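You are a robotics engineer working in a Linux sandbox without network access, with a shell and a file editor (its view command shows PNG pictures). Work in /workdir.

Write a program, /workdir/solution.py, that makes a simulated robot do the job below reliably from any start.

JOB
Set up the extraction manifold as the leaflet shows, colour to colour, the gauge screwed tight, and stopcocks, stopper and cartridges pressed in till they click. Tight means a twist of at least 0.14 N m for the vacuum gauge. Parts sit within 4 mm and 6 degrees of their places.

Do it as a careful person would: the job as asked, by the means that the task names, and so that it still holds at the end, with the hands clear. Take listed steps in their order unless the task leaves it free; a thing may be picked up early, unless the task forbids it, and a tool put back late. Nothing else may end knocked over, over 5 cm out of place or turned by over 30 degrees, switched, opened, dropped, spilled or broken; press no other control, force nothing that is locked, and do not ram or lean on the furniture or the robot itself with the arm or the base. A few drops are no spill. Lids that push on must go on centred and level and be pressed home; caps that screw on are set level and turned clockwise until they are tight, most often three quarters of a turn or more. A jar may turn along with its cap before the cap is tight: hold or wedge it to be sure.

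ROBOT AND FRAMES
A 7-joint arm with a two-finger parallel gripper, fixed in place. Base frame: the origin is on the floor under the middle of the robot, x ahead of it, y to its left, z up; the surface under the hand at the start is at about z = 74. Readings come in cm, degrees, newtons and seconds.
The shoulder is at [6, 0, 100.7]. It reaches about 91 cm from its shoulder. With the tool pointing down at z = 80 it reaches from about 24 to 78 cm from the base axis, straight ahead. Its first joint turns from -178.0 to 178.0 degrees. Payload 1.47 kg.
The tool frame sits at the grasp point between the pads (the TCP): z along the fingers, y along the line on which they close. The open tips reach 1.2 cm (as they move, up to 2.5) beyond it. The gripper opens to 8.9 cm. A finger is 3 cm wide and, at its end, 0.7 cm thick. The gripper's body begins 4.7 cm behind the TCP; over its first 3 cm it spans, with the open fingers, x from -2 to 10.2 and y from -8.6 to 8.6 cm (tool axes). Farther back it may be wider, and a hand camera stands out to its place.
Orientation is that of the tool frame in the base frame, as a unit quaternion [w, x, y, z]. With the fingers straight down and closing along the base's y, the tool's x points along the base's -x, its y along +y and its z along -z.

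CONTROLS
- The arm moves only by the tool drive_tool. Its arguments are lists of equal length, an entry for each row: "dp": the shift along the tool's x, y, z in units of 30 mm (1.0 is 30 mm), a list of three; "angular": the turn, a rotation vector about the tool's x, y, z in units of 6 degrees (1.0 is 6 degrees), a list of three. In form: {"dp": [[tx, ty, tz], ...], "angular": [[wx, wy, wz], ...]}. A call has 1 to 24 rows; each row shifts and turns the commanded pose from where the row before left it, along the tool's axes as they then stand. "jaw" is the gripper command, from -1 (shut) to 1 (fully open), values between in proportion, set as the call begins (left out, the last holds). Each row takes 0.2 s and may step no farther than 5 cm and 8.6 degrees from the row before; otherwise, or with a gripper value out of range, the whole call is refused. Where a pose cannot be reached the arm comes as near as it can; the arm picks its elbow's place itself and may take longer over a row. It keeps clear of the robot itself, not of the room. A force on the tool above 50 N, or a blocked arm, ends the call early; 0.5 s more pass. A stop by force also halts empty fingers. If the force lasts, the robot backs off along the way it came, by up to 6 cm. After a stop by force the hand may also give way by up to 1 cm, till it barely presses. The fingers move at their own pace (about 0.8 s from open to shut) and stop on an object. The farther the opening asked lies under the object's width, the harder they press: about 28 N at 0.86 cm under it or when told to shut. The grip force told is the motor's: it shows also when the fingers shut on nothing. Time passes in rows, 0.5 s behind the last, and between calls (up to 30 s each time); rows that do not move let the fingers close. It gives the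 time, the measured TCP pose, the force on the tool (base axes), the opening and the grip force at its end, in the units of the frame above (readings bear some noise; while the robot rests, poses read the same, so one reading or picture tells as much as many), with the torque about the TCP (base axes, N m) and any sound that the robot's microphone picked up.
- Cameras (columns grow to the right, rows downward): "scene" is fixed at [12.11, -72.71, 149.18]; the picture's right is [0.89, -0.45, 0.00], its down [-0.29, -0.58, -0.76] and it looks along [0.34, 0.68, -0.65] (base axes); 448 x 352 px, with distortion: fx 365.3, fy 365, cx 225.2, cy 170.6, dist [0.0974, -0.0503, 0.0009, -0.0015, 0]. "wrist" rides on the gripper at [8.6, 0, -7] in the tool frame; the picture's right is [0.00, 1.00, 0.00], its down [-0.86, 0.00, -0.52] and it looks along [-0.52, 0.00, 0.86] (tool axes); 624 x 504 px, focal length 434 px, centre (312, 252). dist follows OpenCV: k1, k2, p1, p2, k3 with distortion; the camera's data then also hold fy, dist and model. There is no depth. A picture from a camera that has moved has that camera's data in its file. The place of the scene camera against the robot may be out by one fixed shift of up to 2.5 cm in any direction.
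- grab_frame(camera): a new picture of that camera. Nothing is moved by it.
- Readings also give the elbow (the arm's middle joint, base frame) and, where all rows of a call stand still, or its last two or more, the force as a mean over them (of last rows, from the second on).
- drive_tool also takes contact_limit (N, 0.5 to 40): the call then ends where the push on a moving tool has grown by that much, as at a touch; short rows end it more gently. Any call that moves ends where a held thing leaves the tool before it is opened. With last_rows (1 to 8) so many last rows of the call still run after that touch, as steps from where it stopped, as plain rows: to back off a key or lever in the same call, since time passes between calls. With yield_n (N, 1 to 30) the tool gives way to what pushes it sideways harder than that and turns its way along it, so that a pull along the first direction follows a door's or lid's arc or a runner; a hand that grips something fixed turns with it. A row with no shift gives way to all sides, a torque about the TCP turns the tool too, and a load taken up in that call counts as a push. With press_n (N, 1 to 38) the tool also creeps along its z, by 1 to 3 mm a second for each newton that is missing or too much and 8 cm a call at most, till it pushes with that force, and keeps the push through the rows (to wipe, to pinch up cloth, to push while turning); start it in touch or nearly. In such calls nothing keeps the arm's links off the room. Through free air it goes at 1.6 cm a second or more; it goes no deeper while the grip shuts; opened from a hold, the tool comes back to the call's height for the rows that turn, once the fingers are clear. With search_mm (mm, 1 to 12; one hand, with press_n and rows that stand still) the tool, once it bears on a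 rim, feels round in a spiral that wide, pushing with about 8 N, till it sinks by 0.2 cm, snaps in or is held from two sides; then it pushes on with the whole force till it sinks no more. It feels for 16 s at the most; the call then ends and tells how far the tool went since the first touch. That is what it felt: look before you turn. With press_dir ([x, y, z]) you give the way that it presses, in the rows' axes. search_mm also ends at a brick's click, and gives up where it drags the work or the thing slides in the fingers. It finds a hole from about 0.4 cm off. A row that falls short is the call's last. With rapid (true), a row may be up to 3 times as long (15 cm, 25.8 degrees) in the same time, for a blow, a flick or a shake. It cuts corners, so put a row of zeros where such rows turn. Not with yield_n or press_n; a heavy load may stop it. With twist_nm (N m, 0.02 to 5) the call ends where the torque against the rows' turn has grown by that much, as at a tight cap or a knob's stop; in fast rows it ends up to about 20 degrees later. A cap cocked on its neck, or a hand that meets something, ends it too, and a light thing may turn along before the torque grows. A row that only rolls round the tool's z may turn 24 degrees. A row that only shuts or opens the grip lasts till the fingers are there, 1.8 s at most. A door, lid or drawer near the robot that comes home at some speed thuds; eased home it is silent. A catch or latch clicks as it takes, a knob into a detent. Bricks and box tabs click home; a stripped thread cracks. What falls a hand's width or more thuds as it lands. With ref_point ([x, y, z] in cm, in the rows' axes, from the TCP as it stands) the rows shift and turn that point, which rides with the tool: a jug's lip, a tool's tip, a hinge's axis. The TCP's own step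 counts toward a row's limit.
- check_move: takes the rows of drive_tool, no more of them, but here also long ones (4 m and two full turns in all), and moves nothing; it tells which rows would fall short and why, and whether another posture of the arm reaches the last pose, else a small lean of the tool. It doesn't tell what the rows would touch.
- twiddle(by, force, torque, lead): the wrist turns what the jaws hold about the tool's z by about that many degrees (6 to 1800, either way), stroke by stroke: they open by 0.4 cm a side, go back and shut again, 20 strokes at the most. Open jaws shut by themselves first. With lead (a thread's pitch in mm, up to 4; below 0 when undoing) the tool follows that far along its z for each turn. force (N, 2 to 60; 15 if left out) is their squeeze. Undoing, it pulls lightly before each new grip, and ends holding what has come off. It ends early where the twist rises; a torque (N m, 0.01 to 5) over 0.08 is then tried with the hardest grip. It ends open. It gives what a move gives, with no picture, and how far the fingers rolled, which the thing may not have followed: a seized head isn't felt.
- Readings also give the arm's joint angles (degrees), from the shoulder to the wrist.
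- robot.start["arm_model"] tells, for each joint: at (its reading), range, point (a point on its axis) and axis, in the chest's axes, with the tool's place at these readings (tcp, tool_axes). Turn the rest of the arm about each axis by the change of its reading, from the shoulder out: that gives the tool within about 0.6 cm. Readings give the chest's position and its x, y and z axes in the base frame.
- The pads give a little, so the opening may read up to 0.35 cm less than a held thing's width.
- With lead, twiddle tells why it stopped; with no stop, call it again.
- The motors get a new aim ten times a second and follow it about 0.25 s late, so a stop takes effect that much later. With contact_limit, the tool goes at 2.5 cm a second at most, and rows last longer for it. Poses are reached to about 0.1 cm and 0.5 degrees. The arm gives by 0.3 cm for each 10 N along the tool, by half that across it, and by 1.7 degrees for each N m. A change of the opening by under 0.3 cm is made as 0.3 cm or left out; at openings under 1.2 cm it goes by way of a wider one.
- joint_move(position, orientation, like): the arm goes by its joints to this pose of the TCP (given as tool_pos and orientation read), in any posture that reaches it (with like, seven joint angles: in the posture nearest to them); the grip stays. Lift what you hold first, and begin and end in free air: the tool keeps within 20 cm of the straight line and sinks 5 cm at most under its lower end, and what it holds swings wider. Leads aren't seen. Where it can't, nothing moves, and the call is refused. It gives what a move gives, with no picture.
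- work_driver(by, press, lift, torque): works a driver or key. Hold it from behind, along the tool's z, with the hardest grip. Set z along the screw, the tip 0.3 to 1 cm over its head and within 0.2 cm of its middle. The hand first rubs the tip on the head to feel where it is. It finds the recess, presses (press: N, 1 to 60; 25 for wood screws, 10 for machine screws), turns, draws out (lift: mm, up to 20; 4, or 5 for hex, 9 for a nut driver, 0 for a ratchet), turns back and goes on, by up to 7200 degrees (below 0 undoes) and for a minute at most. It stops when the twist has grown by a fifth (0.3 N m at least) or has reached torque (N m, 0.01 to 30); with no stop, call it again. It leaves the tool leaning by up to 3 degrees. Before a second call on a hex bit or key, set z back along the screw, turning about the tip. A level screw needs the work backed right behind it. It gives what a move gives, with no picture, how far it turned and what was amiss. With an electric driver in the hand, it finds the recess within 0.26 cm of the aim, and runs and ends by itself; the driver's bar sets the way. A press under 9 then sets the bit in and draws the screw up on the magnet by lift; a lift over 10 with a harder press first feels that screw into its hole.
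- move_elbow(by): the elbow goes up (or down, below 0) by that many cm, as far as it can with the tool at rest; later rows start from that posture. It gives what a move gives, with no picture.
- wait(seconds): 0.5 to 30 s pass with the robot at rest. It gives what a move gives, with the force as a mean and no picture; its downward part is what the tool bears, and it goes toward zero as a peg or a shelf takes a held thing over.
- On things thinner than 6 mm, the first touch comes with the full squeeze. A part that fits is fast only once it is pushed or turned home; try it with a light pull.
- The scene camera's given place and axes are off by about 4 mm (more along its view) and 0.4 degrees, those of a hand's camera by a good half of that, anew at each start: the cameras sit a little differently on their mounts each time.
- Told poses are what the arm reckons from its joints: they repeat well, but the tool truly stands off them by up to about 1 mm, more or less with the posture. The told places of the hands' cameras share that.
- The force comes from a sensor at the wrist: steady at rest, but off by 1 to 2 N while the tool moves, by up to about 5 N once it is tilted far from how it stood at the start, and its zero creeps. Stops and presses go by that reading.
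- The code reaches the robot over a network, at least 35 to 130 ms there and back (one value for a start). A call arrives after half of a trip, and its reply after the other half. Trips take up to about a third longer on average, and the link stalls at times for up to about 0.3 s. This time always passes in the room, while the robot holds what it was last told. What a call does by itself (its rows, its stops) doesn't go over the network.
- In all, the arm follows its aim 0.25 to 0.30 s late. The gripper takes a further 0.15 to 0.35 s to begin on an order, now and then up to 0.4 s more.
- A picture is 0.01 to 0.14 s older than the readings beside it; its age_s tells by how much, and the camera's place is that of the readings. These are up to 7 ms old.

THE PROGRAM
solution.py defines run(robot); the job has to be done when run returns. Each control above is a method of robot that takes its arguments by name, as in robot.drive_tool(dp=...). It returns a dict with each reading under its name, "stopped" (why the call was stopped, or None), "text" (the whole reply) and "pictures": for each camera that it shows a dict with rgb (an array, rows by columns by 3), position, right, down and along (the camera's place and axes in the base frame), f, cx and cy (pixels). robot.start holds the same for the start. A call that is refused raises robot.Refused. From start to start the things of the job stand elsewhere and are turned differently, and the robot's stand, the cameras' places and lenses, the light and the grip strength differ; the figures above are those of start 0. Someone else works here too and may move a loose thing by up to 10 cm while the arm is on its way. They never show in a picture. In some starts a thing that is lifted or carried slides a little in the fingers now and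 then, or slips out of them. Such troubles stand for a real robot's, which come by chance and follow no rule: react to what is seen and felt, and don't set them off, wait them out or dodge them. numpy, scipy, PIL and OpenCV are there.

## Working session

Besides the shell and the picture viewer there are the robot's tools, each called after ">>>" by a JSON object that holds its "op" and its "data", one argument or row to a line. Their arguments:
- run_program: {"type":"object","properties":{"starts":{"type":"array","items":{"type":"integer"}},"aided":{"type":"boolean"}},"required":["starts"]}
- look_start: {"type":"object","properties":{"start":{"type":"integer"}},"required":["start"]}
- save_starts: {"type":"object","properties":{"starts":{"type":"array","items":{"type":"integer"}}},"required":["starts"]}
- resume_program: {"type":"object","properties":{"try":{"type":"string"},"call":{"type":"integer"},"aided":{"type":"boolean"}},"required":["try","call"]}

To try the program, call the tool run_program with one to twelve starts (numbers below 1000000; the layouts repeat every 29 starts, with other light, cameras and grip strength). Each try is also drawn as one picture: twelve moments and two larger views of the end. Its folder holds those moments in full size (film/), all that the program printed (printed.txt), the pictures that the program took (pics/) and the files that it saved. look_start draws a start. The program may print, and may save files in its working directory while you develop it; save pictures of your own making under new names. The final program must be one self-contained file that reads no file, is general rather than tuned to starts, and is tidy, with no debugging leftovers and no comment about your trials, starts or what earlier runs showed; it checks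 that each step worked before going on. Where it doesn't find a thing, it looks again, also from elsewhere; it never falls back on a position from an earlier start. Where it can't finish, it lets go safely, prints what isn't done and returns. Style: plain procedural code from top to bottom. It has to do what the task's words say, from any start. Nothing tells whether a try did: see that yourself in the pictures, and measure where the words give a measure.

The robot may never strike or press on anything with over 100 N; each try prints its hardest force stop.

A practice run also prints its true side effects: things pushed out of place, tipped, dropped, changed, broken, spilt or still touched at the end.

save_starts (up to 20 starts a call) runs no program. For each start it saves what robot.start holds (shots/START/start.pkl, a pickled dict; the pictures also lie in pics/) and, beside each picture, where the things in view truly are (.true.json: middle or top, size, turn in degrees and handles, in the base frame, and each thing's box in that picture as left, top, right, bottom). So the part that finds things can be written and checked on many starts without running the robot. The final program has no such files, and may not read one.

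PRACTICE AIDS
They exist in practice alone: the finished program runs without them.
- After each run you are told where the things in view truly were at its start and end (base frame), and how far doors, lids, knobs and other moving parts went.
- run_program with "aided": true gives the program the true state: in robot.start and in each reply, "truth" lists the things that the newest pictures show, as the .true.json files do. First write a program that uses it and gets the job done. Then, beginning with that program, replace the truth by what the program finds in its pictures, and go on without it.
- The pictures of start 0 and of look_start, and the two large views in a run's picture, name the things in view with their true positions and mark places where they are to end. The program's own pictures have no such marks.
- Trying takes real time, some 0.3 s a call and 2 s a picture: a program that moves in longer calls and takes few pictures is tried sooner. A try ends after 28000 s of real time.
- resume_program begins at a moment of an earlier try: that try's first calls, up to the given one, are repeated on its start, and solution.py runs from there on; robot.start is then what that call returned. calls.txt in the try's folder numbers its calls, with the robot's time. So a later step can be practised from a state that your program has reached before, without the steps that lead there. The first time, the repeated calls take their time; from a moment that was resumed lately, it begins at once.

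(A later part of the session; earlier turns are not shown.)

```bash
cd /workdir; wc -l src/*; cat src/a_base.py src/b_things.py
```

```text
  178 src/a_base.py
  304 src/b_things.py
  460 src/c_vision.py
  179 src/d_motion.py
  195 src/e_looking.py
  161 src/f_planning.py
  256 src/g_handling.py
   78 src/h_steps.py
 1811 total
"""Set up the extraction manifold: gauge, rack, tubes, lid, stopper, stopcocks, cartridges.

Lengths are in cm, angles in degrees, poses are 4x4 matrices in the base frame.
"""
import itertools
import pickle, time  #DBG

import cv2
import numpy as np
from scipy.ndimage import gaussian_filter1d, map_coordinates

TABLE = 74.0
MAST = np.array([-12.0, 16.0])    # the post on the robot's own stand
X, Y, Z = np.eye(3)

STATE = {}    # the robot, its last reading, what it holds, the camera's corrections
ARM = {}      # the arm's model, its ease (at 0 it may fold up tightly) and the berth that the fingers keep
THINGS = {}   # name -> pose, as last seen
ON = {}       # name -> the thing that it stands in or on, unless that is the table
DONE = set()  # names of the parts that are in their final places


# ---------------------------------------------------------------- geometry

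def unit(v):
    return v / np.maximum(np.linalg.norm(v, axis=-1, keepdims=True), 1e-9)


def way(angle):
    """Level unit vector that points along this heading."""
    return np.array([np.cos(np.radians(angle)), np.sin(np.radians(angle)), 0.0])


def heading(v):
    return np.degrees(np.arctan2(v[1], v[0]))


def wrap(angle):
    return (angle + 180.0) % 360.0 - 180.0


def frame(rotation=np.eye(3), origin=(0, 0, 0)):
    pose = np.eye(4)
    pose[:3, :3], pose[:3, 3] = rotation, origin
    return pose


def turn(axis, angle):
    return frame(cv2.Rodrigues(np.radians(angle) * np.asarray(axis, float))[0])


def shift(v):
    return frame(origin=v)


def inverse(pose):
    return frame(pose[:3, :3].T, -pose[:3, :3].T @ pose[:3, 3])


def apply(pose, points):
    return np.asarray(points, float) @ pose[:3, :3].T + pose[:3, 3]


def turn_between(a, b):
    """Rotation vector from pose a to pose b, in a's axes and in degrees."""
    return np.degrees(cv2.Rodrigues(a[:3, :3].T @ b[:3, :3])[0].ravel())


def apart(a, b):
    return np.linalg.norm(a[:3, 3] - b[:3, 3])


def level(origin, angle):
    """Upright pose whose x axis points along this heading."""
    return shift(origin) @ turn(Z, angle)


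def turned(pose, pivot, angle):
    """The pose turned about the vertical through a point of its own."""
    point = apply(pose, pivot)
    return level(point, angle) @ shift(-point) @ pose


def hand(angle, pitch=0.0, roll=0.0):
    """Tool orientation: camera side along this heading; pitch leans the fingers that way."""
    return turn(Z, angle) @ turn(X, 180 + roll) @ turn(Y, pitch)


def bearing(point):
    """Heading and distance of a point from the arm's first axis."""
    v = point[:2] - ARM["points"][0, :2]
    return heading(v), np.hypot(*v)


# ---------------------------------------------------------------- kinematics

def load_arm(start):
    model = start["arm_model"]
    chest = frame(np.array(start["chest axes"]).T, start["chest position"])
    axes = unit(np.array(model["axis"]) @ chest[:3, :3].T)
    cross = np.array([np.cross(np.eye(3), axis) for axis in axes])
    ARM.update(zero=np.radians(model["at"]), limits=np.radians(model["range"]),
               points=apply(chest, model["point"]), axes=axes, cross=cross, cross2=cross @ cross,
               tool=chest @ frame(np.array(model["tool_axes"]).T, model["tcp"]), ease=1, berth=0.15)


def forward(joints):
    """Tool pose, and a point on and the direction of each joint's axis."""
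    change = (joints - ARM["zero"])[:, None, None]
    turns = np.eye(3) + np.sin(change) * ARM["cross"] + (1 - np.cos(change)) * ARM["cross2"]
    rotation, offset = np.eye(3), np.zeros(3)
    points, axes = np.empty((7, 3)), np.empty((7, 3))
    for i in range(7):
        points[i] = rotation @ ARM["points"][i] + offset
        axes[i] = rotation @ ARM["axes"][i]
        rotation = rotation @ turns[i]
        offset = points[i] - rotation @ ARM["points"][i]
    return frame(rotation, offset) @ ARM["tool"], points, axes


def mast_room(joints):
    """The room that elbow and forearm leave round the mast."""
    points = forward(joints)[1]
    return np.min(np.linalg.norm(np.linspace(points[3], points[5], 6)[:, :2] - MAST, axis=1) - (15, 12, 12, 12, 12, 12))


def solve(pose, joints):
    """Joint angles near these that reach the pose with the elbow up, or None."""
    margin = np.radians([8, 8, 8, 5, 4 + 8 * ARM["ease"], 8, 3 + 15 * ARM["ease"]])
    low, high = ARM["limits"][:, 0] + margin, ARM["limits"][:, 1] - margin
    low[3], high[0] = np.radians([6 + 18 * ARM["ease"], 100])
    for i in range(36):
        tool, points, axes = forward(joints)
        error = np.r_[(pose[:3, 3] - tool[:3, 3]) / 30,
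                      cv2.Rodrigues(pose[:3, :3] @ tool[:3, :3].T)[0].ravel()]
        jacobian = np.vstack([np.cross(axes, tool[:3, 3] - points).T / 30, axes.T])
        back = jacobian.T @ np.linalg.inv(jacobian @ jacobian.T + 1e-4 * np.eye(6))
        pull = np.zeros(7)
        pull[2] = -0.7 * joints[2] * (i < 24)
        step = back @ (error - jacobian @ pull) + pull
        if np.abs(step).max() < 4e-3:
            break
        joints = np.clip(joints + step * min(1.0, 0.5 / np.abs(step).max()), low, high)
    return joints if np.linalg.norm(error) < 5e-3 and abs(joints[2]) < 0.5 and mast_room(joints) > 0 else None


def posture(pose):
    """The plain elbow-up posture for a pose, or None where it is out of reach."""
    wrist = apply(pose, [0, 0, -25])
    nearest = 15 + 6 * ARM["ease"]
    if not 1.2 * nearest < np.linalg.norm(wrist - ARM["points"][1]) < 74 or bearing(wrist)[1] < nearest:
        return None
    angle = bearing(wrist)[0]
    roll = wrap(angle - heading(pose[:3, 0] + pose[:3, 2] * pose[2, 0]))
    found = [solve(pose, np.radians([angle, 10, 0, 85, 0, 70, np.clip(roll, -150, 150)]))]
    if pose[:3, 2] @ way(angle) > 0.2:
        found.append(solve(pose, np.radians([angle, 30, 0, 120, 0, -50, np.clip(roll, -90, 90)])))
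        if abs(roll) > 90 and ARM["ease"] <= 0:
            found += [solve(pose, np.radians([angle, 0, 0, 150, twist, 30, 0])) for twist in (-150, 150)]
    found = [joints for joints in found if joints is not None]
    return min(found, key=lambda joints: abs(joints[4]) + 0.6 * abs(joints[6]), default=None)


def tool_pose():
    w, *v = unit(np.array(STATE["reading"]["orientation"], float))
    cross = np.cross(np.eye(3), v)
    return frame(np.eye(3) + 2 * w * cross + 2 * cross @ cross, STATE["reading"]["tool_pos"])


def joint_angles():
    return np.radians(STATE["reading"]["joint angles"])


def quaternion(pose):
    vector = cv2.Rodrigues(pose[:3, :3].copy())[0].ravel()
    half = np.linalg.norm(vector) / 2
    return [float(np.cos(half))] + (unit(vector) * np.sin(half)).tolist()



# ---------------------------------------------------------------- the things
# Things that stand have their origin on the table, x toward the gauge's end and y to the back.
# Small parts have it in the middle of their top, with z up and x toward a stopcock's handle.

HUES = {"red": 4, "yellow": 42, "green": 135, "blue": 226, "purple": 274}
PLACES = {"red": -8.5, "yellow": -5.5, "green": -2.5, "blue": 2.5, "purple": 5.5, "black": 8.5}
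GAUGE_PORT = np.array([17.23, 0.0, 7.85])
HOLES = {"tube stand": (3.4 * np.arange(-2, 3), 4.0, 0.9),          # places along x, height, radius
         "cartridge stand": (3.6 * np.arange(-2, 3), 3.5, 0.875),
         "stopcock stand": (3.2 * np.arange(-2.5, 3), 1.6, 0.28),
         "gauge stand": (np.zeros(1), 1.9, 0.55)}
PARTS = {"stopcock": (0.6, 3.0, 3.8), "stopper": (0.6, 1.9, 2.7),    # radius, body's length, whole length
         "cartridge": (0.78, 6.4, 7.4), "tube": (0.8, 9.0, 10.0), "gauge": (2.05, 2.65, 4.8)}
LYING = {"stopcock": (0.6, 0), "stopper": (0.6, 0), "cartridge": (1.05, 2.7),    # the top's height, the axis' dip
         "tube": (0.8, 0), "gauge": (2.05, 0)}
SEATS = {  # (part, base): how high the part's origin sits over the base's, and how deep the part goes in
    ("brass", "tank"): (0, 0), ("gauge", "brass"): (11.6, 1.05), ("gauge", "gauge stand"): (5.6, 1.1),
    ("rack", "tank"): (0.8, 12.0), ("lid", "tank"): (10.0, 2.8),
    ("tube", "rack"): (10.5, 5.7), ("tube", "tube stand"): (10.5, 3.5),
    ("stopper", "lid"): (6.9, 0.8), ("cartridge", "stopcock"): (6.6, 0.8),
    ("stopcock", "lid"): (8.0, 0.8), ("stopcock", "stopcock stand"): (4.58, 0.8)}
BOXES = {  # x from, x to, y from, y to, z from, z to
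    "tank": [(-11.7, 11.7, -4.75, 4.75, 0, 0.8),
             (-11.7, 11.7, -4.75, -4.15, 0, 12.8), (-11.7, 11.7, 4.15, 4.75, 0, 12.8),
             (-11.7, -11.1, -4.75, 4.75, 0, 12.8), (11.1, 11.7, -4.75, 4.75, 0, 12.8)],
    "brass": [(16.25, 18.2, -0.98, 0.98, 4.4, 7.85), (11.7, 17, -0.7, 0.7, 5.1, 6.5), (16.8, 17.7, 0, 4.1, 5.2, 6.2)],
    "table's end": [(0, 50, -30, 99, 0, 24)],
    "rack": [(-10.8, 10.8, -3.8, 3.8, 0, 6.2), (-0.6, 0.6, -2, 2, 6.2, 11.3)],
    "lid": [(-12.25, 12.25, -5.25, 5.25, 0, 4), (-9.2, 9.2, -0.65, 0.65, 4, 5),
            (-0.6, 0.6, -2.2, 2.2, 4, 6.6)],
    "leaflet": [(-21, 21, 2.4 * i, 19.3, 0, 6.7 * (i + 1)) for i in range(4)],
    "tube stand": [(-9.3, 9.3, -2.5, 2.5, 0, 4)],
    "cartridge stand": [(-9.9, 9.9, -2.7, 2.7, 0, 3.5)],
    "stopcock stand": [(-10.9, 10.9, -2.9, 2.9, 0, 1.6)],
    "gauge stand": [(-2.85, 2.85, -2.85, 2.85, 0, 1.9)],
    "stopcock": [(-0.6, 0.6, -0.6, 0.6, -3.8, 0), (-0.8, 1.2, -0.35, 0.35, -2.5, -0.9)],
    "stopper": [(-0.6, 0.6, -0.6, 0.6, -2.7, 0)],
    "cartridge": [(-0.8, 0.8, -0.8, 0.8, -7.4, 0), (-1.05, 1.05, -1.05, 1.05, -0.25, 0)],
    "tube": [(-0.8, 0.8, -0.8, 0.8, -10, 0)],
    "gauge": [(-2.05, 2.05, -2.05, 2.05, -2.65, 0), (-0.7, 0.7, -0.7, 0.7, -4.8, -2.65)]}
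MOVED = 13.0    # how far from its last place a loose thing is looked for
LIGHT = np.ones(3) / 3
ACROSS = np.array([[0, 0, -1.0], [1, 0, 0], [0, -1, 0]])    # a lying part's axes, its tip along x


def kind_of(name):
    first, _, rest = name.partition(" ")
    return rest if first in HUES else name


def colour_of(name):
    first = name.split()[0]
    return first if first in HUES else "black"


def tint(colour):
    """Weights on red, green and blue that answer to this colour and not to grey."""
    if colour == "black":
        return -LIGHT
    rgb = cv2.cvtColor(np.float32([[[HUES[colour], 1, 1]]]), cv2.COLOR_HSV2RGB)[0, 0]
    return unit(rgb - rgb.mean())


def spots(xs, ys, zs):
    return np.array(list(itertools.product(np.atleast_1d(xs), np.atleast_1d(ys), np.atleast_1d(zs))), float)


def corners(box):
    return spots(box[:2], box[2:4], box[4:])


def circle(x, z, radius, count=8):
    return np.array([way(angle) * radius + (x, 0, z) for angle in np.arange(count) * 360 / count])


def lying(pose):
    return abs(pose[2, 2]) < 0.7


def site(pose):
    """The level frame at a thing's origin; where it lies, x points to its tip."""
    return level(pose[:3, 3], heading(-pose[:3, 2] if lying(pose) else pose[:3, 0]))


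def floors(point=None):
    """The heights of the table and of the flat tops on which a part may lie; or of those under this point."""
    tops = [(THINGS[name], BOXES[name][0]) for name in ("lid", "rack", *HOLES) if name in THINGS]
    return [TABLE] + [pose[2, 3] + box[5] for pose, box in tops
                      if point is None or (np.abs(apply(inverse(pose), point)[:2]) < box[1:4:2]).all()]


def laid(kind):
    """A lying part's pose over its floor, the tip along x."""
    return shift(Z * LYING[kind][0]) @ turn(Y, LYING[kind][1]) @ frame(ACROSS)


def home_of(name):
    """The thing on which a part belongs in the end."""
    return {"gauge": "brass", "rack": "tank", "lid": "tank", "tube": "rack", "stopper": "lid", "stopcock": "lid",
            "cartridge": f"{colour_of(name)} stopcock"}[kind_of(name)]


def sockets_for(name):
    """The things in which a part can sit."""
    return [base for base, pose in THINGS.items() if (kind_of(name), kind_of(base)) in SEATS and not lying(pose)]


def at_rest(name, pose):
    """The nearest pose in which a thing can truly rest: level, and at the height of what bears it."""
    kind, own = kind_of(name), np.eye(4)
    heights = [TABLE + (PARTS[kind][2] if kind in PARTS else 0)]
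    heights += [THINGS[base][2, 3] + SEATS[kind, kind_of(base)][0] for base in sockets_for(name)]
    if kind in PARTS and lying(pose):
        own, heights = laid(kind) @ turn(Z, heading((inverse(site(pose) @ laid(kind)) @ pose)[:3, 0])), floors()
    floor = min(heights, key=lambda height: abs(height + own[2, 3] - pose[2, 3]))
    return shift(Z * (floor - pose[2, 3])) @ site(pose) @ own


def seats(name, base):
    """The poses in which a part can sit in this base, in the base's frame."""
    kind = kind_of(name)
    if base in HOLES:
        taken = [(inverse(THINGS[base]) @ THINGS[rider])[0, 3] for rider in riders_of(base) if rider != name]
        places = [x for x in HOLES[base][0] if all(abs(x - other) > 1 for other in taken)]
    elif base in ("rack", "lid"):
        places = [PLACES[colour_of(name)]]
    else:
        places = [GAUGE_PORT[0] * (base == "brass")]
    spins = [0] if base == "tank" else [-90] if (kind, base) == ("stopcock", "lid") else range(0, 360, 15)
    return [level((x, 0, SEATS[kind, kind_of(base)][0]), spin) for x in places for spin in spins]


def is_home(name):
    """Whether a part, as last seen, sits in its place."""
    base = home_of(name)
    return ON.get(name) == base and apart(THINGS[base] @ seats(name, base)[0], THINGS[name]) < 0.4


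def mark_fallen(name, into_seat):
    """Note where a lost thing is to be looked for first: in a seat right under it, or on the floor there."""
    kind, pose = kind_of(name), THINGS[name]
    ON.pop(name, None)
    DONE.discard(name)
    for base in sockets_for(name) * into_seat:
        for seat in seats(name, base):
            if np.linalg.norm((THINGS[base] @ seat - pose)[:2, 3]) < 1.2:
                ON[name], THINGS[name] = base, level((THINGS[base] @ seat)[:3, 3], heading(pose[:3, 0]))
                return
    place = level((*pose[:2, 3], max(floors(pose[:3, 3])) if kind in PARTS else TABLE), heading(site(pose)[:3, 0]))
    THINGS[name] = place @ laid(kind) if kind in PARTS else place


def middle(name):
    return apply(THINGS[name], corners(BOXES[kind_of(name)][0]).mean(0))


def riders_of(name):
    return [one for rider, base in ON.items() if base == name for one in [rider] + riders_of(rider)]


def bases_of(name):
    return [ON[name]] + bases_of(ON[name]) if name in ON else []


def move_to(name, pose):
    """Note a thing's new pose; what stands on it goes along."""
    for rider in [rider for rider, base in ON.items() if base == name]:
        move_to(rider, pose @ inverse(THINGS[name]) @ THINGS[rider])
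    THINGS[name] = pose


def beside(xs, inner, outer, z):
    """Pairs of points on both sides of a strip along x: those on it, and those off it."""
    return spots(xs, [-inner, inner], z), spots(xs, [-outer, outer], z)


def templates(name):
    """The ways a thing may look on the table, as (seed, tests, own pose in the template's frame).

    A seed is (layer, smallest and largest area of a blob in it, where that blob may be, leeway).
    A test is (colour, points on it), (colour, points on it, False) for points off it,
    or ("light", lighter points, darker points, ratio).
    """
    kind, colour = kind_of(name), colour_of(name)
    if kind == "stopcock":
        return [((colour, 1.5, 6.5, (0, 0, 0.6), 0.4),
                 [(colour, np.r_[spots([-1.25, -0.9], [-0.3, 0, 0.3], 0.7), spots([0, 1.25], [-0.35, 0.35], 0.7)]),
                  (colour, np.r_[spots([-2.1, 2.1], [-0.4, 0.4], 0.6), spots([-1, 0, 1], [-1.1, 1.1], 0.6)], False),
                  ("light", spots([2.0, 2.0, 2.0], 0, 0.6), spots(2.0, [-0.7, 0.7, 0.9], 0.6), 1.25),
                  ("light", spots([1.9, 2.1], 0, 0.6), spots([-2.0, -2.3], 0, 0.6), 1.2),
                  ("plain", np.r_[spots([-2.3, 2.9], [-0.5, 0.5], 0.6), spots([-1.4, 1.9], [-1.1, 1.1], 0.6)])],
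                 shift(-1.5 * X) @ laid(kind))]
    if kind == "cartridge":
        return [((colour, 1.5, 6.5, (0, 0, 1.0), 0.4),
                 [(colour, spots([-0.65, 0, 0.65], [-0.4, 0, 0.4], 1.2)),
                  (colour, np.r_[spots([-1.7, 1.7, 3.5], 0, 1.2), spots(0, [-1.4, 1.4], 0.9)], False),
                  ("light", *beside([3.0, 3.8], 0.35, 1.4, 0.9), 1.35),
                  ("light", *beside([-1.7], 0.3, 1.7, 1.1), 1.15),
                  ("light", spots(3.7, [-0.3, 0.3], 0.9), spots(-3.3, [-0.3, 0.3], 0.9), 1.35)],
                 shift(-2.0 * X) @ laid(kind))]
    if kind == "tube":
        return [((colour, 2.0, 7.0, (0, 0, 0.8), 0.4),
                 [(colour, spots([-0.8, 0, 0.8], [-0.4, 0, 0.4], 1.1)),
                  (colour, np.r_[spots([-1.8, 1.8], [-0.4, 0.4], 1.0), spots([-0.7, 0.7], [-1.3, 1.3], 0.8)], False)],
                 shift(-2.05 * X) @ laid(kind))]
    if kind == "stopper":
        return [(("dark", 1.4, 5.0, (0.1, 0, 0.6), 0.4),
                 [("light", *beside([-0.6, 0, 0.6], 0.3, 1.2, 0.6)[::-1], 1.8),
                  ("light", spots([-1.6, 1.5, 1.5], 0, 0.6) + spots(0, [0, -0.7, 0.7], 0),
                   spots([-0.6, 0.6, 0.6], 0, 0.6), 1.8),
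                  ("light", spots(1.45, [-0.65, 0.65], 0.6), spots(1.45, [0, 0], 0.6), 1.4),
                  ("plain", circle(0.2, 0.6, 2.0, 16))],
                 shift(-0.95 * X) @ laid(kind))]
    if kind == "gauge":
        return [(("white", 6.0, 14.0, (0, 0, 4.8), 0.4),
                 [("light", circle(0, 4.8, 1.25, 16), circle(0, 4.8, 2.02, 16), 1.7),
                  ("light", circle(0, 4.8, 1.25, 16), circle(0, 4.8, 2.8, 16), 1.25)],
                 shift((0, 0, 4.8))),
                (("yellow", 1.2, 5.0, (3.5, 0, 2.05), 0.6),
                 [("yellow", np.r_[spots(3.2, [-0.55, 0, 0.55], 2.3), spots([4.0, 4.5], 0, 2.1)]),
                  ("yellow", np.r_[spots([1.2, 5.7], 0, 2.05), spots(4.6, [-1.1, 1.1], 2.05)], False),
                  ("light", *beside([1.0, 1.6, 2.2], 1.6, 3.2, 2.05)[::-1], 1.3),
                  ("light", spots(0.3, [-0.6, 0, 0.6], 4.0), spots(1.4, [-0.6, 0, 0.6], 4.0), 1.3)],
                 laid(kind))]
    if kind == "tank":
        return [(("yellow", 4.0, 25.0, (16.0, 0.5, 6.0), 1.2),
                 [("yellow", spots([13, 14, 15, 16], 0, 5.8)),
                  ("yellow", spots(17.23, [1.6, 2.4, 3.2], 5.7)),
                  ("yellow", np.r_[spots([14, 15], [-1.1, 1.1], 5.8), spots([16.2, 18.3], 3.2, 5.7)], False),
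                  ("yellow", circle(17.23, 7.85, 0.72)),
                  ("light", circle(17.23, 7.85, 0.72), circle(17.23, 7.85, 0.2), 1.3)],
                 np.eye(4))]
    if kind in ("rack", "lid"):
        _, length, _, width, _, z = BOXES[kind][0]
        last, plate = circle(8.5, z, 1.15), circle(8.5, z, 1.7)
        return [(("red", 1.5, 7.0, (-8.5, 0, z), 0.5),
                 [(ring, circle(PLACES[ring], z, 1.12, 12)) for ring in ("purple", "yellow", "red")]
                 + [("light", *beside(np.linspace(-9, 9, 5), width - 1.2, width + 2.5, z), 1.2),
                    ("light", plate, last, 2.0) if kind == "lid" else ("light", last, plate * 1.0, 0.6)],
                 np.eye(4))]
    places, z, radius = HOLES[kind]
    _, length, _, width, _, _ = BOXES[kind][0]
    holes = spots(places, [0, 0], z)
    sunk = ("light", spots(places, [-radius - 0.6, radius + 0.6], z), holes, 1.5)
    top = spots(np.linspace(0.6 - length, length - 0.6, 7), [0.6 - width, width - 0.6], z)
    around = spots(np.linspace(-length, length, 7), [-width - 0.7, width + 0.7], z)
    ends = spots([-length - 0.8, length + 0.8], [-1.5, 0, 1.5], z)
    if kind == "cartridge stand":
        return [(("dark", 1.0, 4.0, (0, 0, z), 0.3),
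                 [sunk, ("light", spots([-7.2, 7.2], 1.6, z), spots([-7.2, 7.2], 0, z), 1.5), ("blue", top)],
                 np.eye(4))]
    if kind == "stopcock stand":
        return [(("dark", 0.08, 0.7, (1.6, 0, z), 0.15),
                 [sunk, ("light", spots([-8, 8], 0.9, z), spots([-8, 8], 0, z), 1.5),
                  ("light", spots(places + 1.0, 0, z), spots(places, 0, z), 1.5), ("blue", top, False)],
                 np.eye(4))]
    if kind == "gauge stand":
        inside = np.r_[spots([-2.2, 2.2], [-2, 0, 2], z), spots([-2, 0, 2], [-2.2, 2.2], z)]
        outside = np.r_[spots([-4.3, 4.3], [-2, 0, 2], z), spots([-2, 0, 2], [-4.3, 4.3], z)]
        return [(("dark", 0.5, 1.6, (0, 0, z), 0.2),
                 [("light", circle(0, z, 1.0), circle(0, z, 0.3), 1.6), ("light", outside, inside, 1.15),
                  ("blue", inside, False)], np.eye(4))]
    return [(("blue", 50.0, 260.0, (0, 0, z - 0.7), 2.0),
             [("blue", top), ("blue", np.r_[around, ends], False)], np.eye(4))]


def edges(name):
    """A thing's visible edges, as (form, place, sizes, weights that read higher on the inner side)."""
    kind, paint, here = kind_of(name), tint(colour_of(name)), np.eye(4)
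    if kind == "stopcock":
        return [("rod", here, (-3.02, 0, 0.61), paint), ("pin", here, (-3.8, -3.1, 0.2), LIGHT),
                ("ring", here, (0.3,), -paint),
                ("rod", shift((0, 0, -1.95)) @ turn(Y, -90), (0.55, 0.78, 0.34), LIGHT - paint / 2),
                ("rod", shift((1.08, 0, 0)), (-2.52, -0.91, 0.15), LIGHT - paint / 2)]
    if kind == "stopper":
        return [("rod", here, (-1.89, 0, 0.6), paint), ("pin", here, (-2.7, -2.0, 0.19), paint)]
    if kind == "cartridge":
        return [("sleeve", here, (-2.98, -1.01, 0.79), paint), ("sides", here, (-6.1, -3.3, 0.785), LIGHT),
                ("pin", here, (-7.4, -6.7, 0.2), LIGHT)]
    if kind == "tube":
        return [("sleeve", here, (-3.18, -0.92, 0.82), paint - 0.7 * LIGHT * (colour_of(name) != "yellow"))]
    if kind == "gauge":
        return [("ring", here, (1.89,), LIGHT), ("sleeve", here, (-2.6, -0.66, 2.12), -LIGHT),
                ("rod", here, (-4.8, -3.8, 0.45), tint("yellow")), ("sides", here, (-3.6, -2.8, 0.82), tint("yellow"))]
    if kind == "brass":
        return [("ring", shift(GAUGE_PORT), (0.5,), -LIGHT),
                ("sides", shift(GAUGE_PORT), (-3.1, -0.1, 0.98), tint("yellow")),
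                ("sides", shift((0, 0, 5.8)) @ turn(Y, 90), (12.8, 15.8, 0.57), tint("yellow")),
                ("sides", shift((GAUGE_PORT[0], 0, 5.7)) @ turn(X, -90), (1.3, 3.8, 0.38), tint("yellow"))]
    if kind == "tank":
        return edges("brass") + [("plate", shift((0, 0, 12.77)), (11.69, 4.72), -LIGHT)]
    _, length, _, width, _, z = BOXES[kind][0]
    if kind == "rack":
        return [("ring", shift((PLACES[ring], 0, z)), (radius,), sign * tint(ring))
                for ring in HUES for radius, sign in ((1.39, 1), (0.875, -1))]
    if kind == "lid":
        return ([("ring", shift((x, 0, z)), (1.32,), tint(ring)) for ring, x in PLACES.items()]
                + [("ring", shift((x, 0, 5.0)), (0.21,), -LIGHT) for x in PLACES.values()])
    if kind == "tube stand":
        return [("plate", shift((0, 0, z)), (length, width), tint("blue"))]
    places, _, radius = HOLES[kind]
    return [("ring", shift((x, 0, z - 0.07)), (radius,), -LIGHT) for x in places]
```

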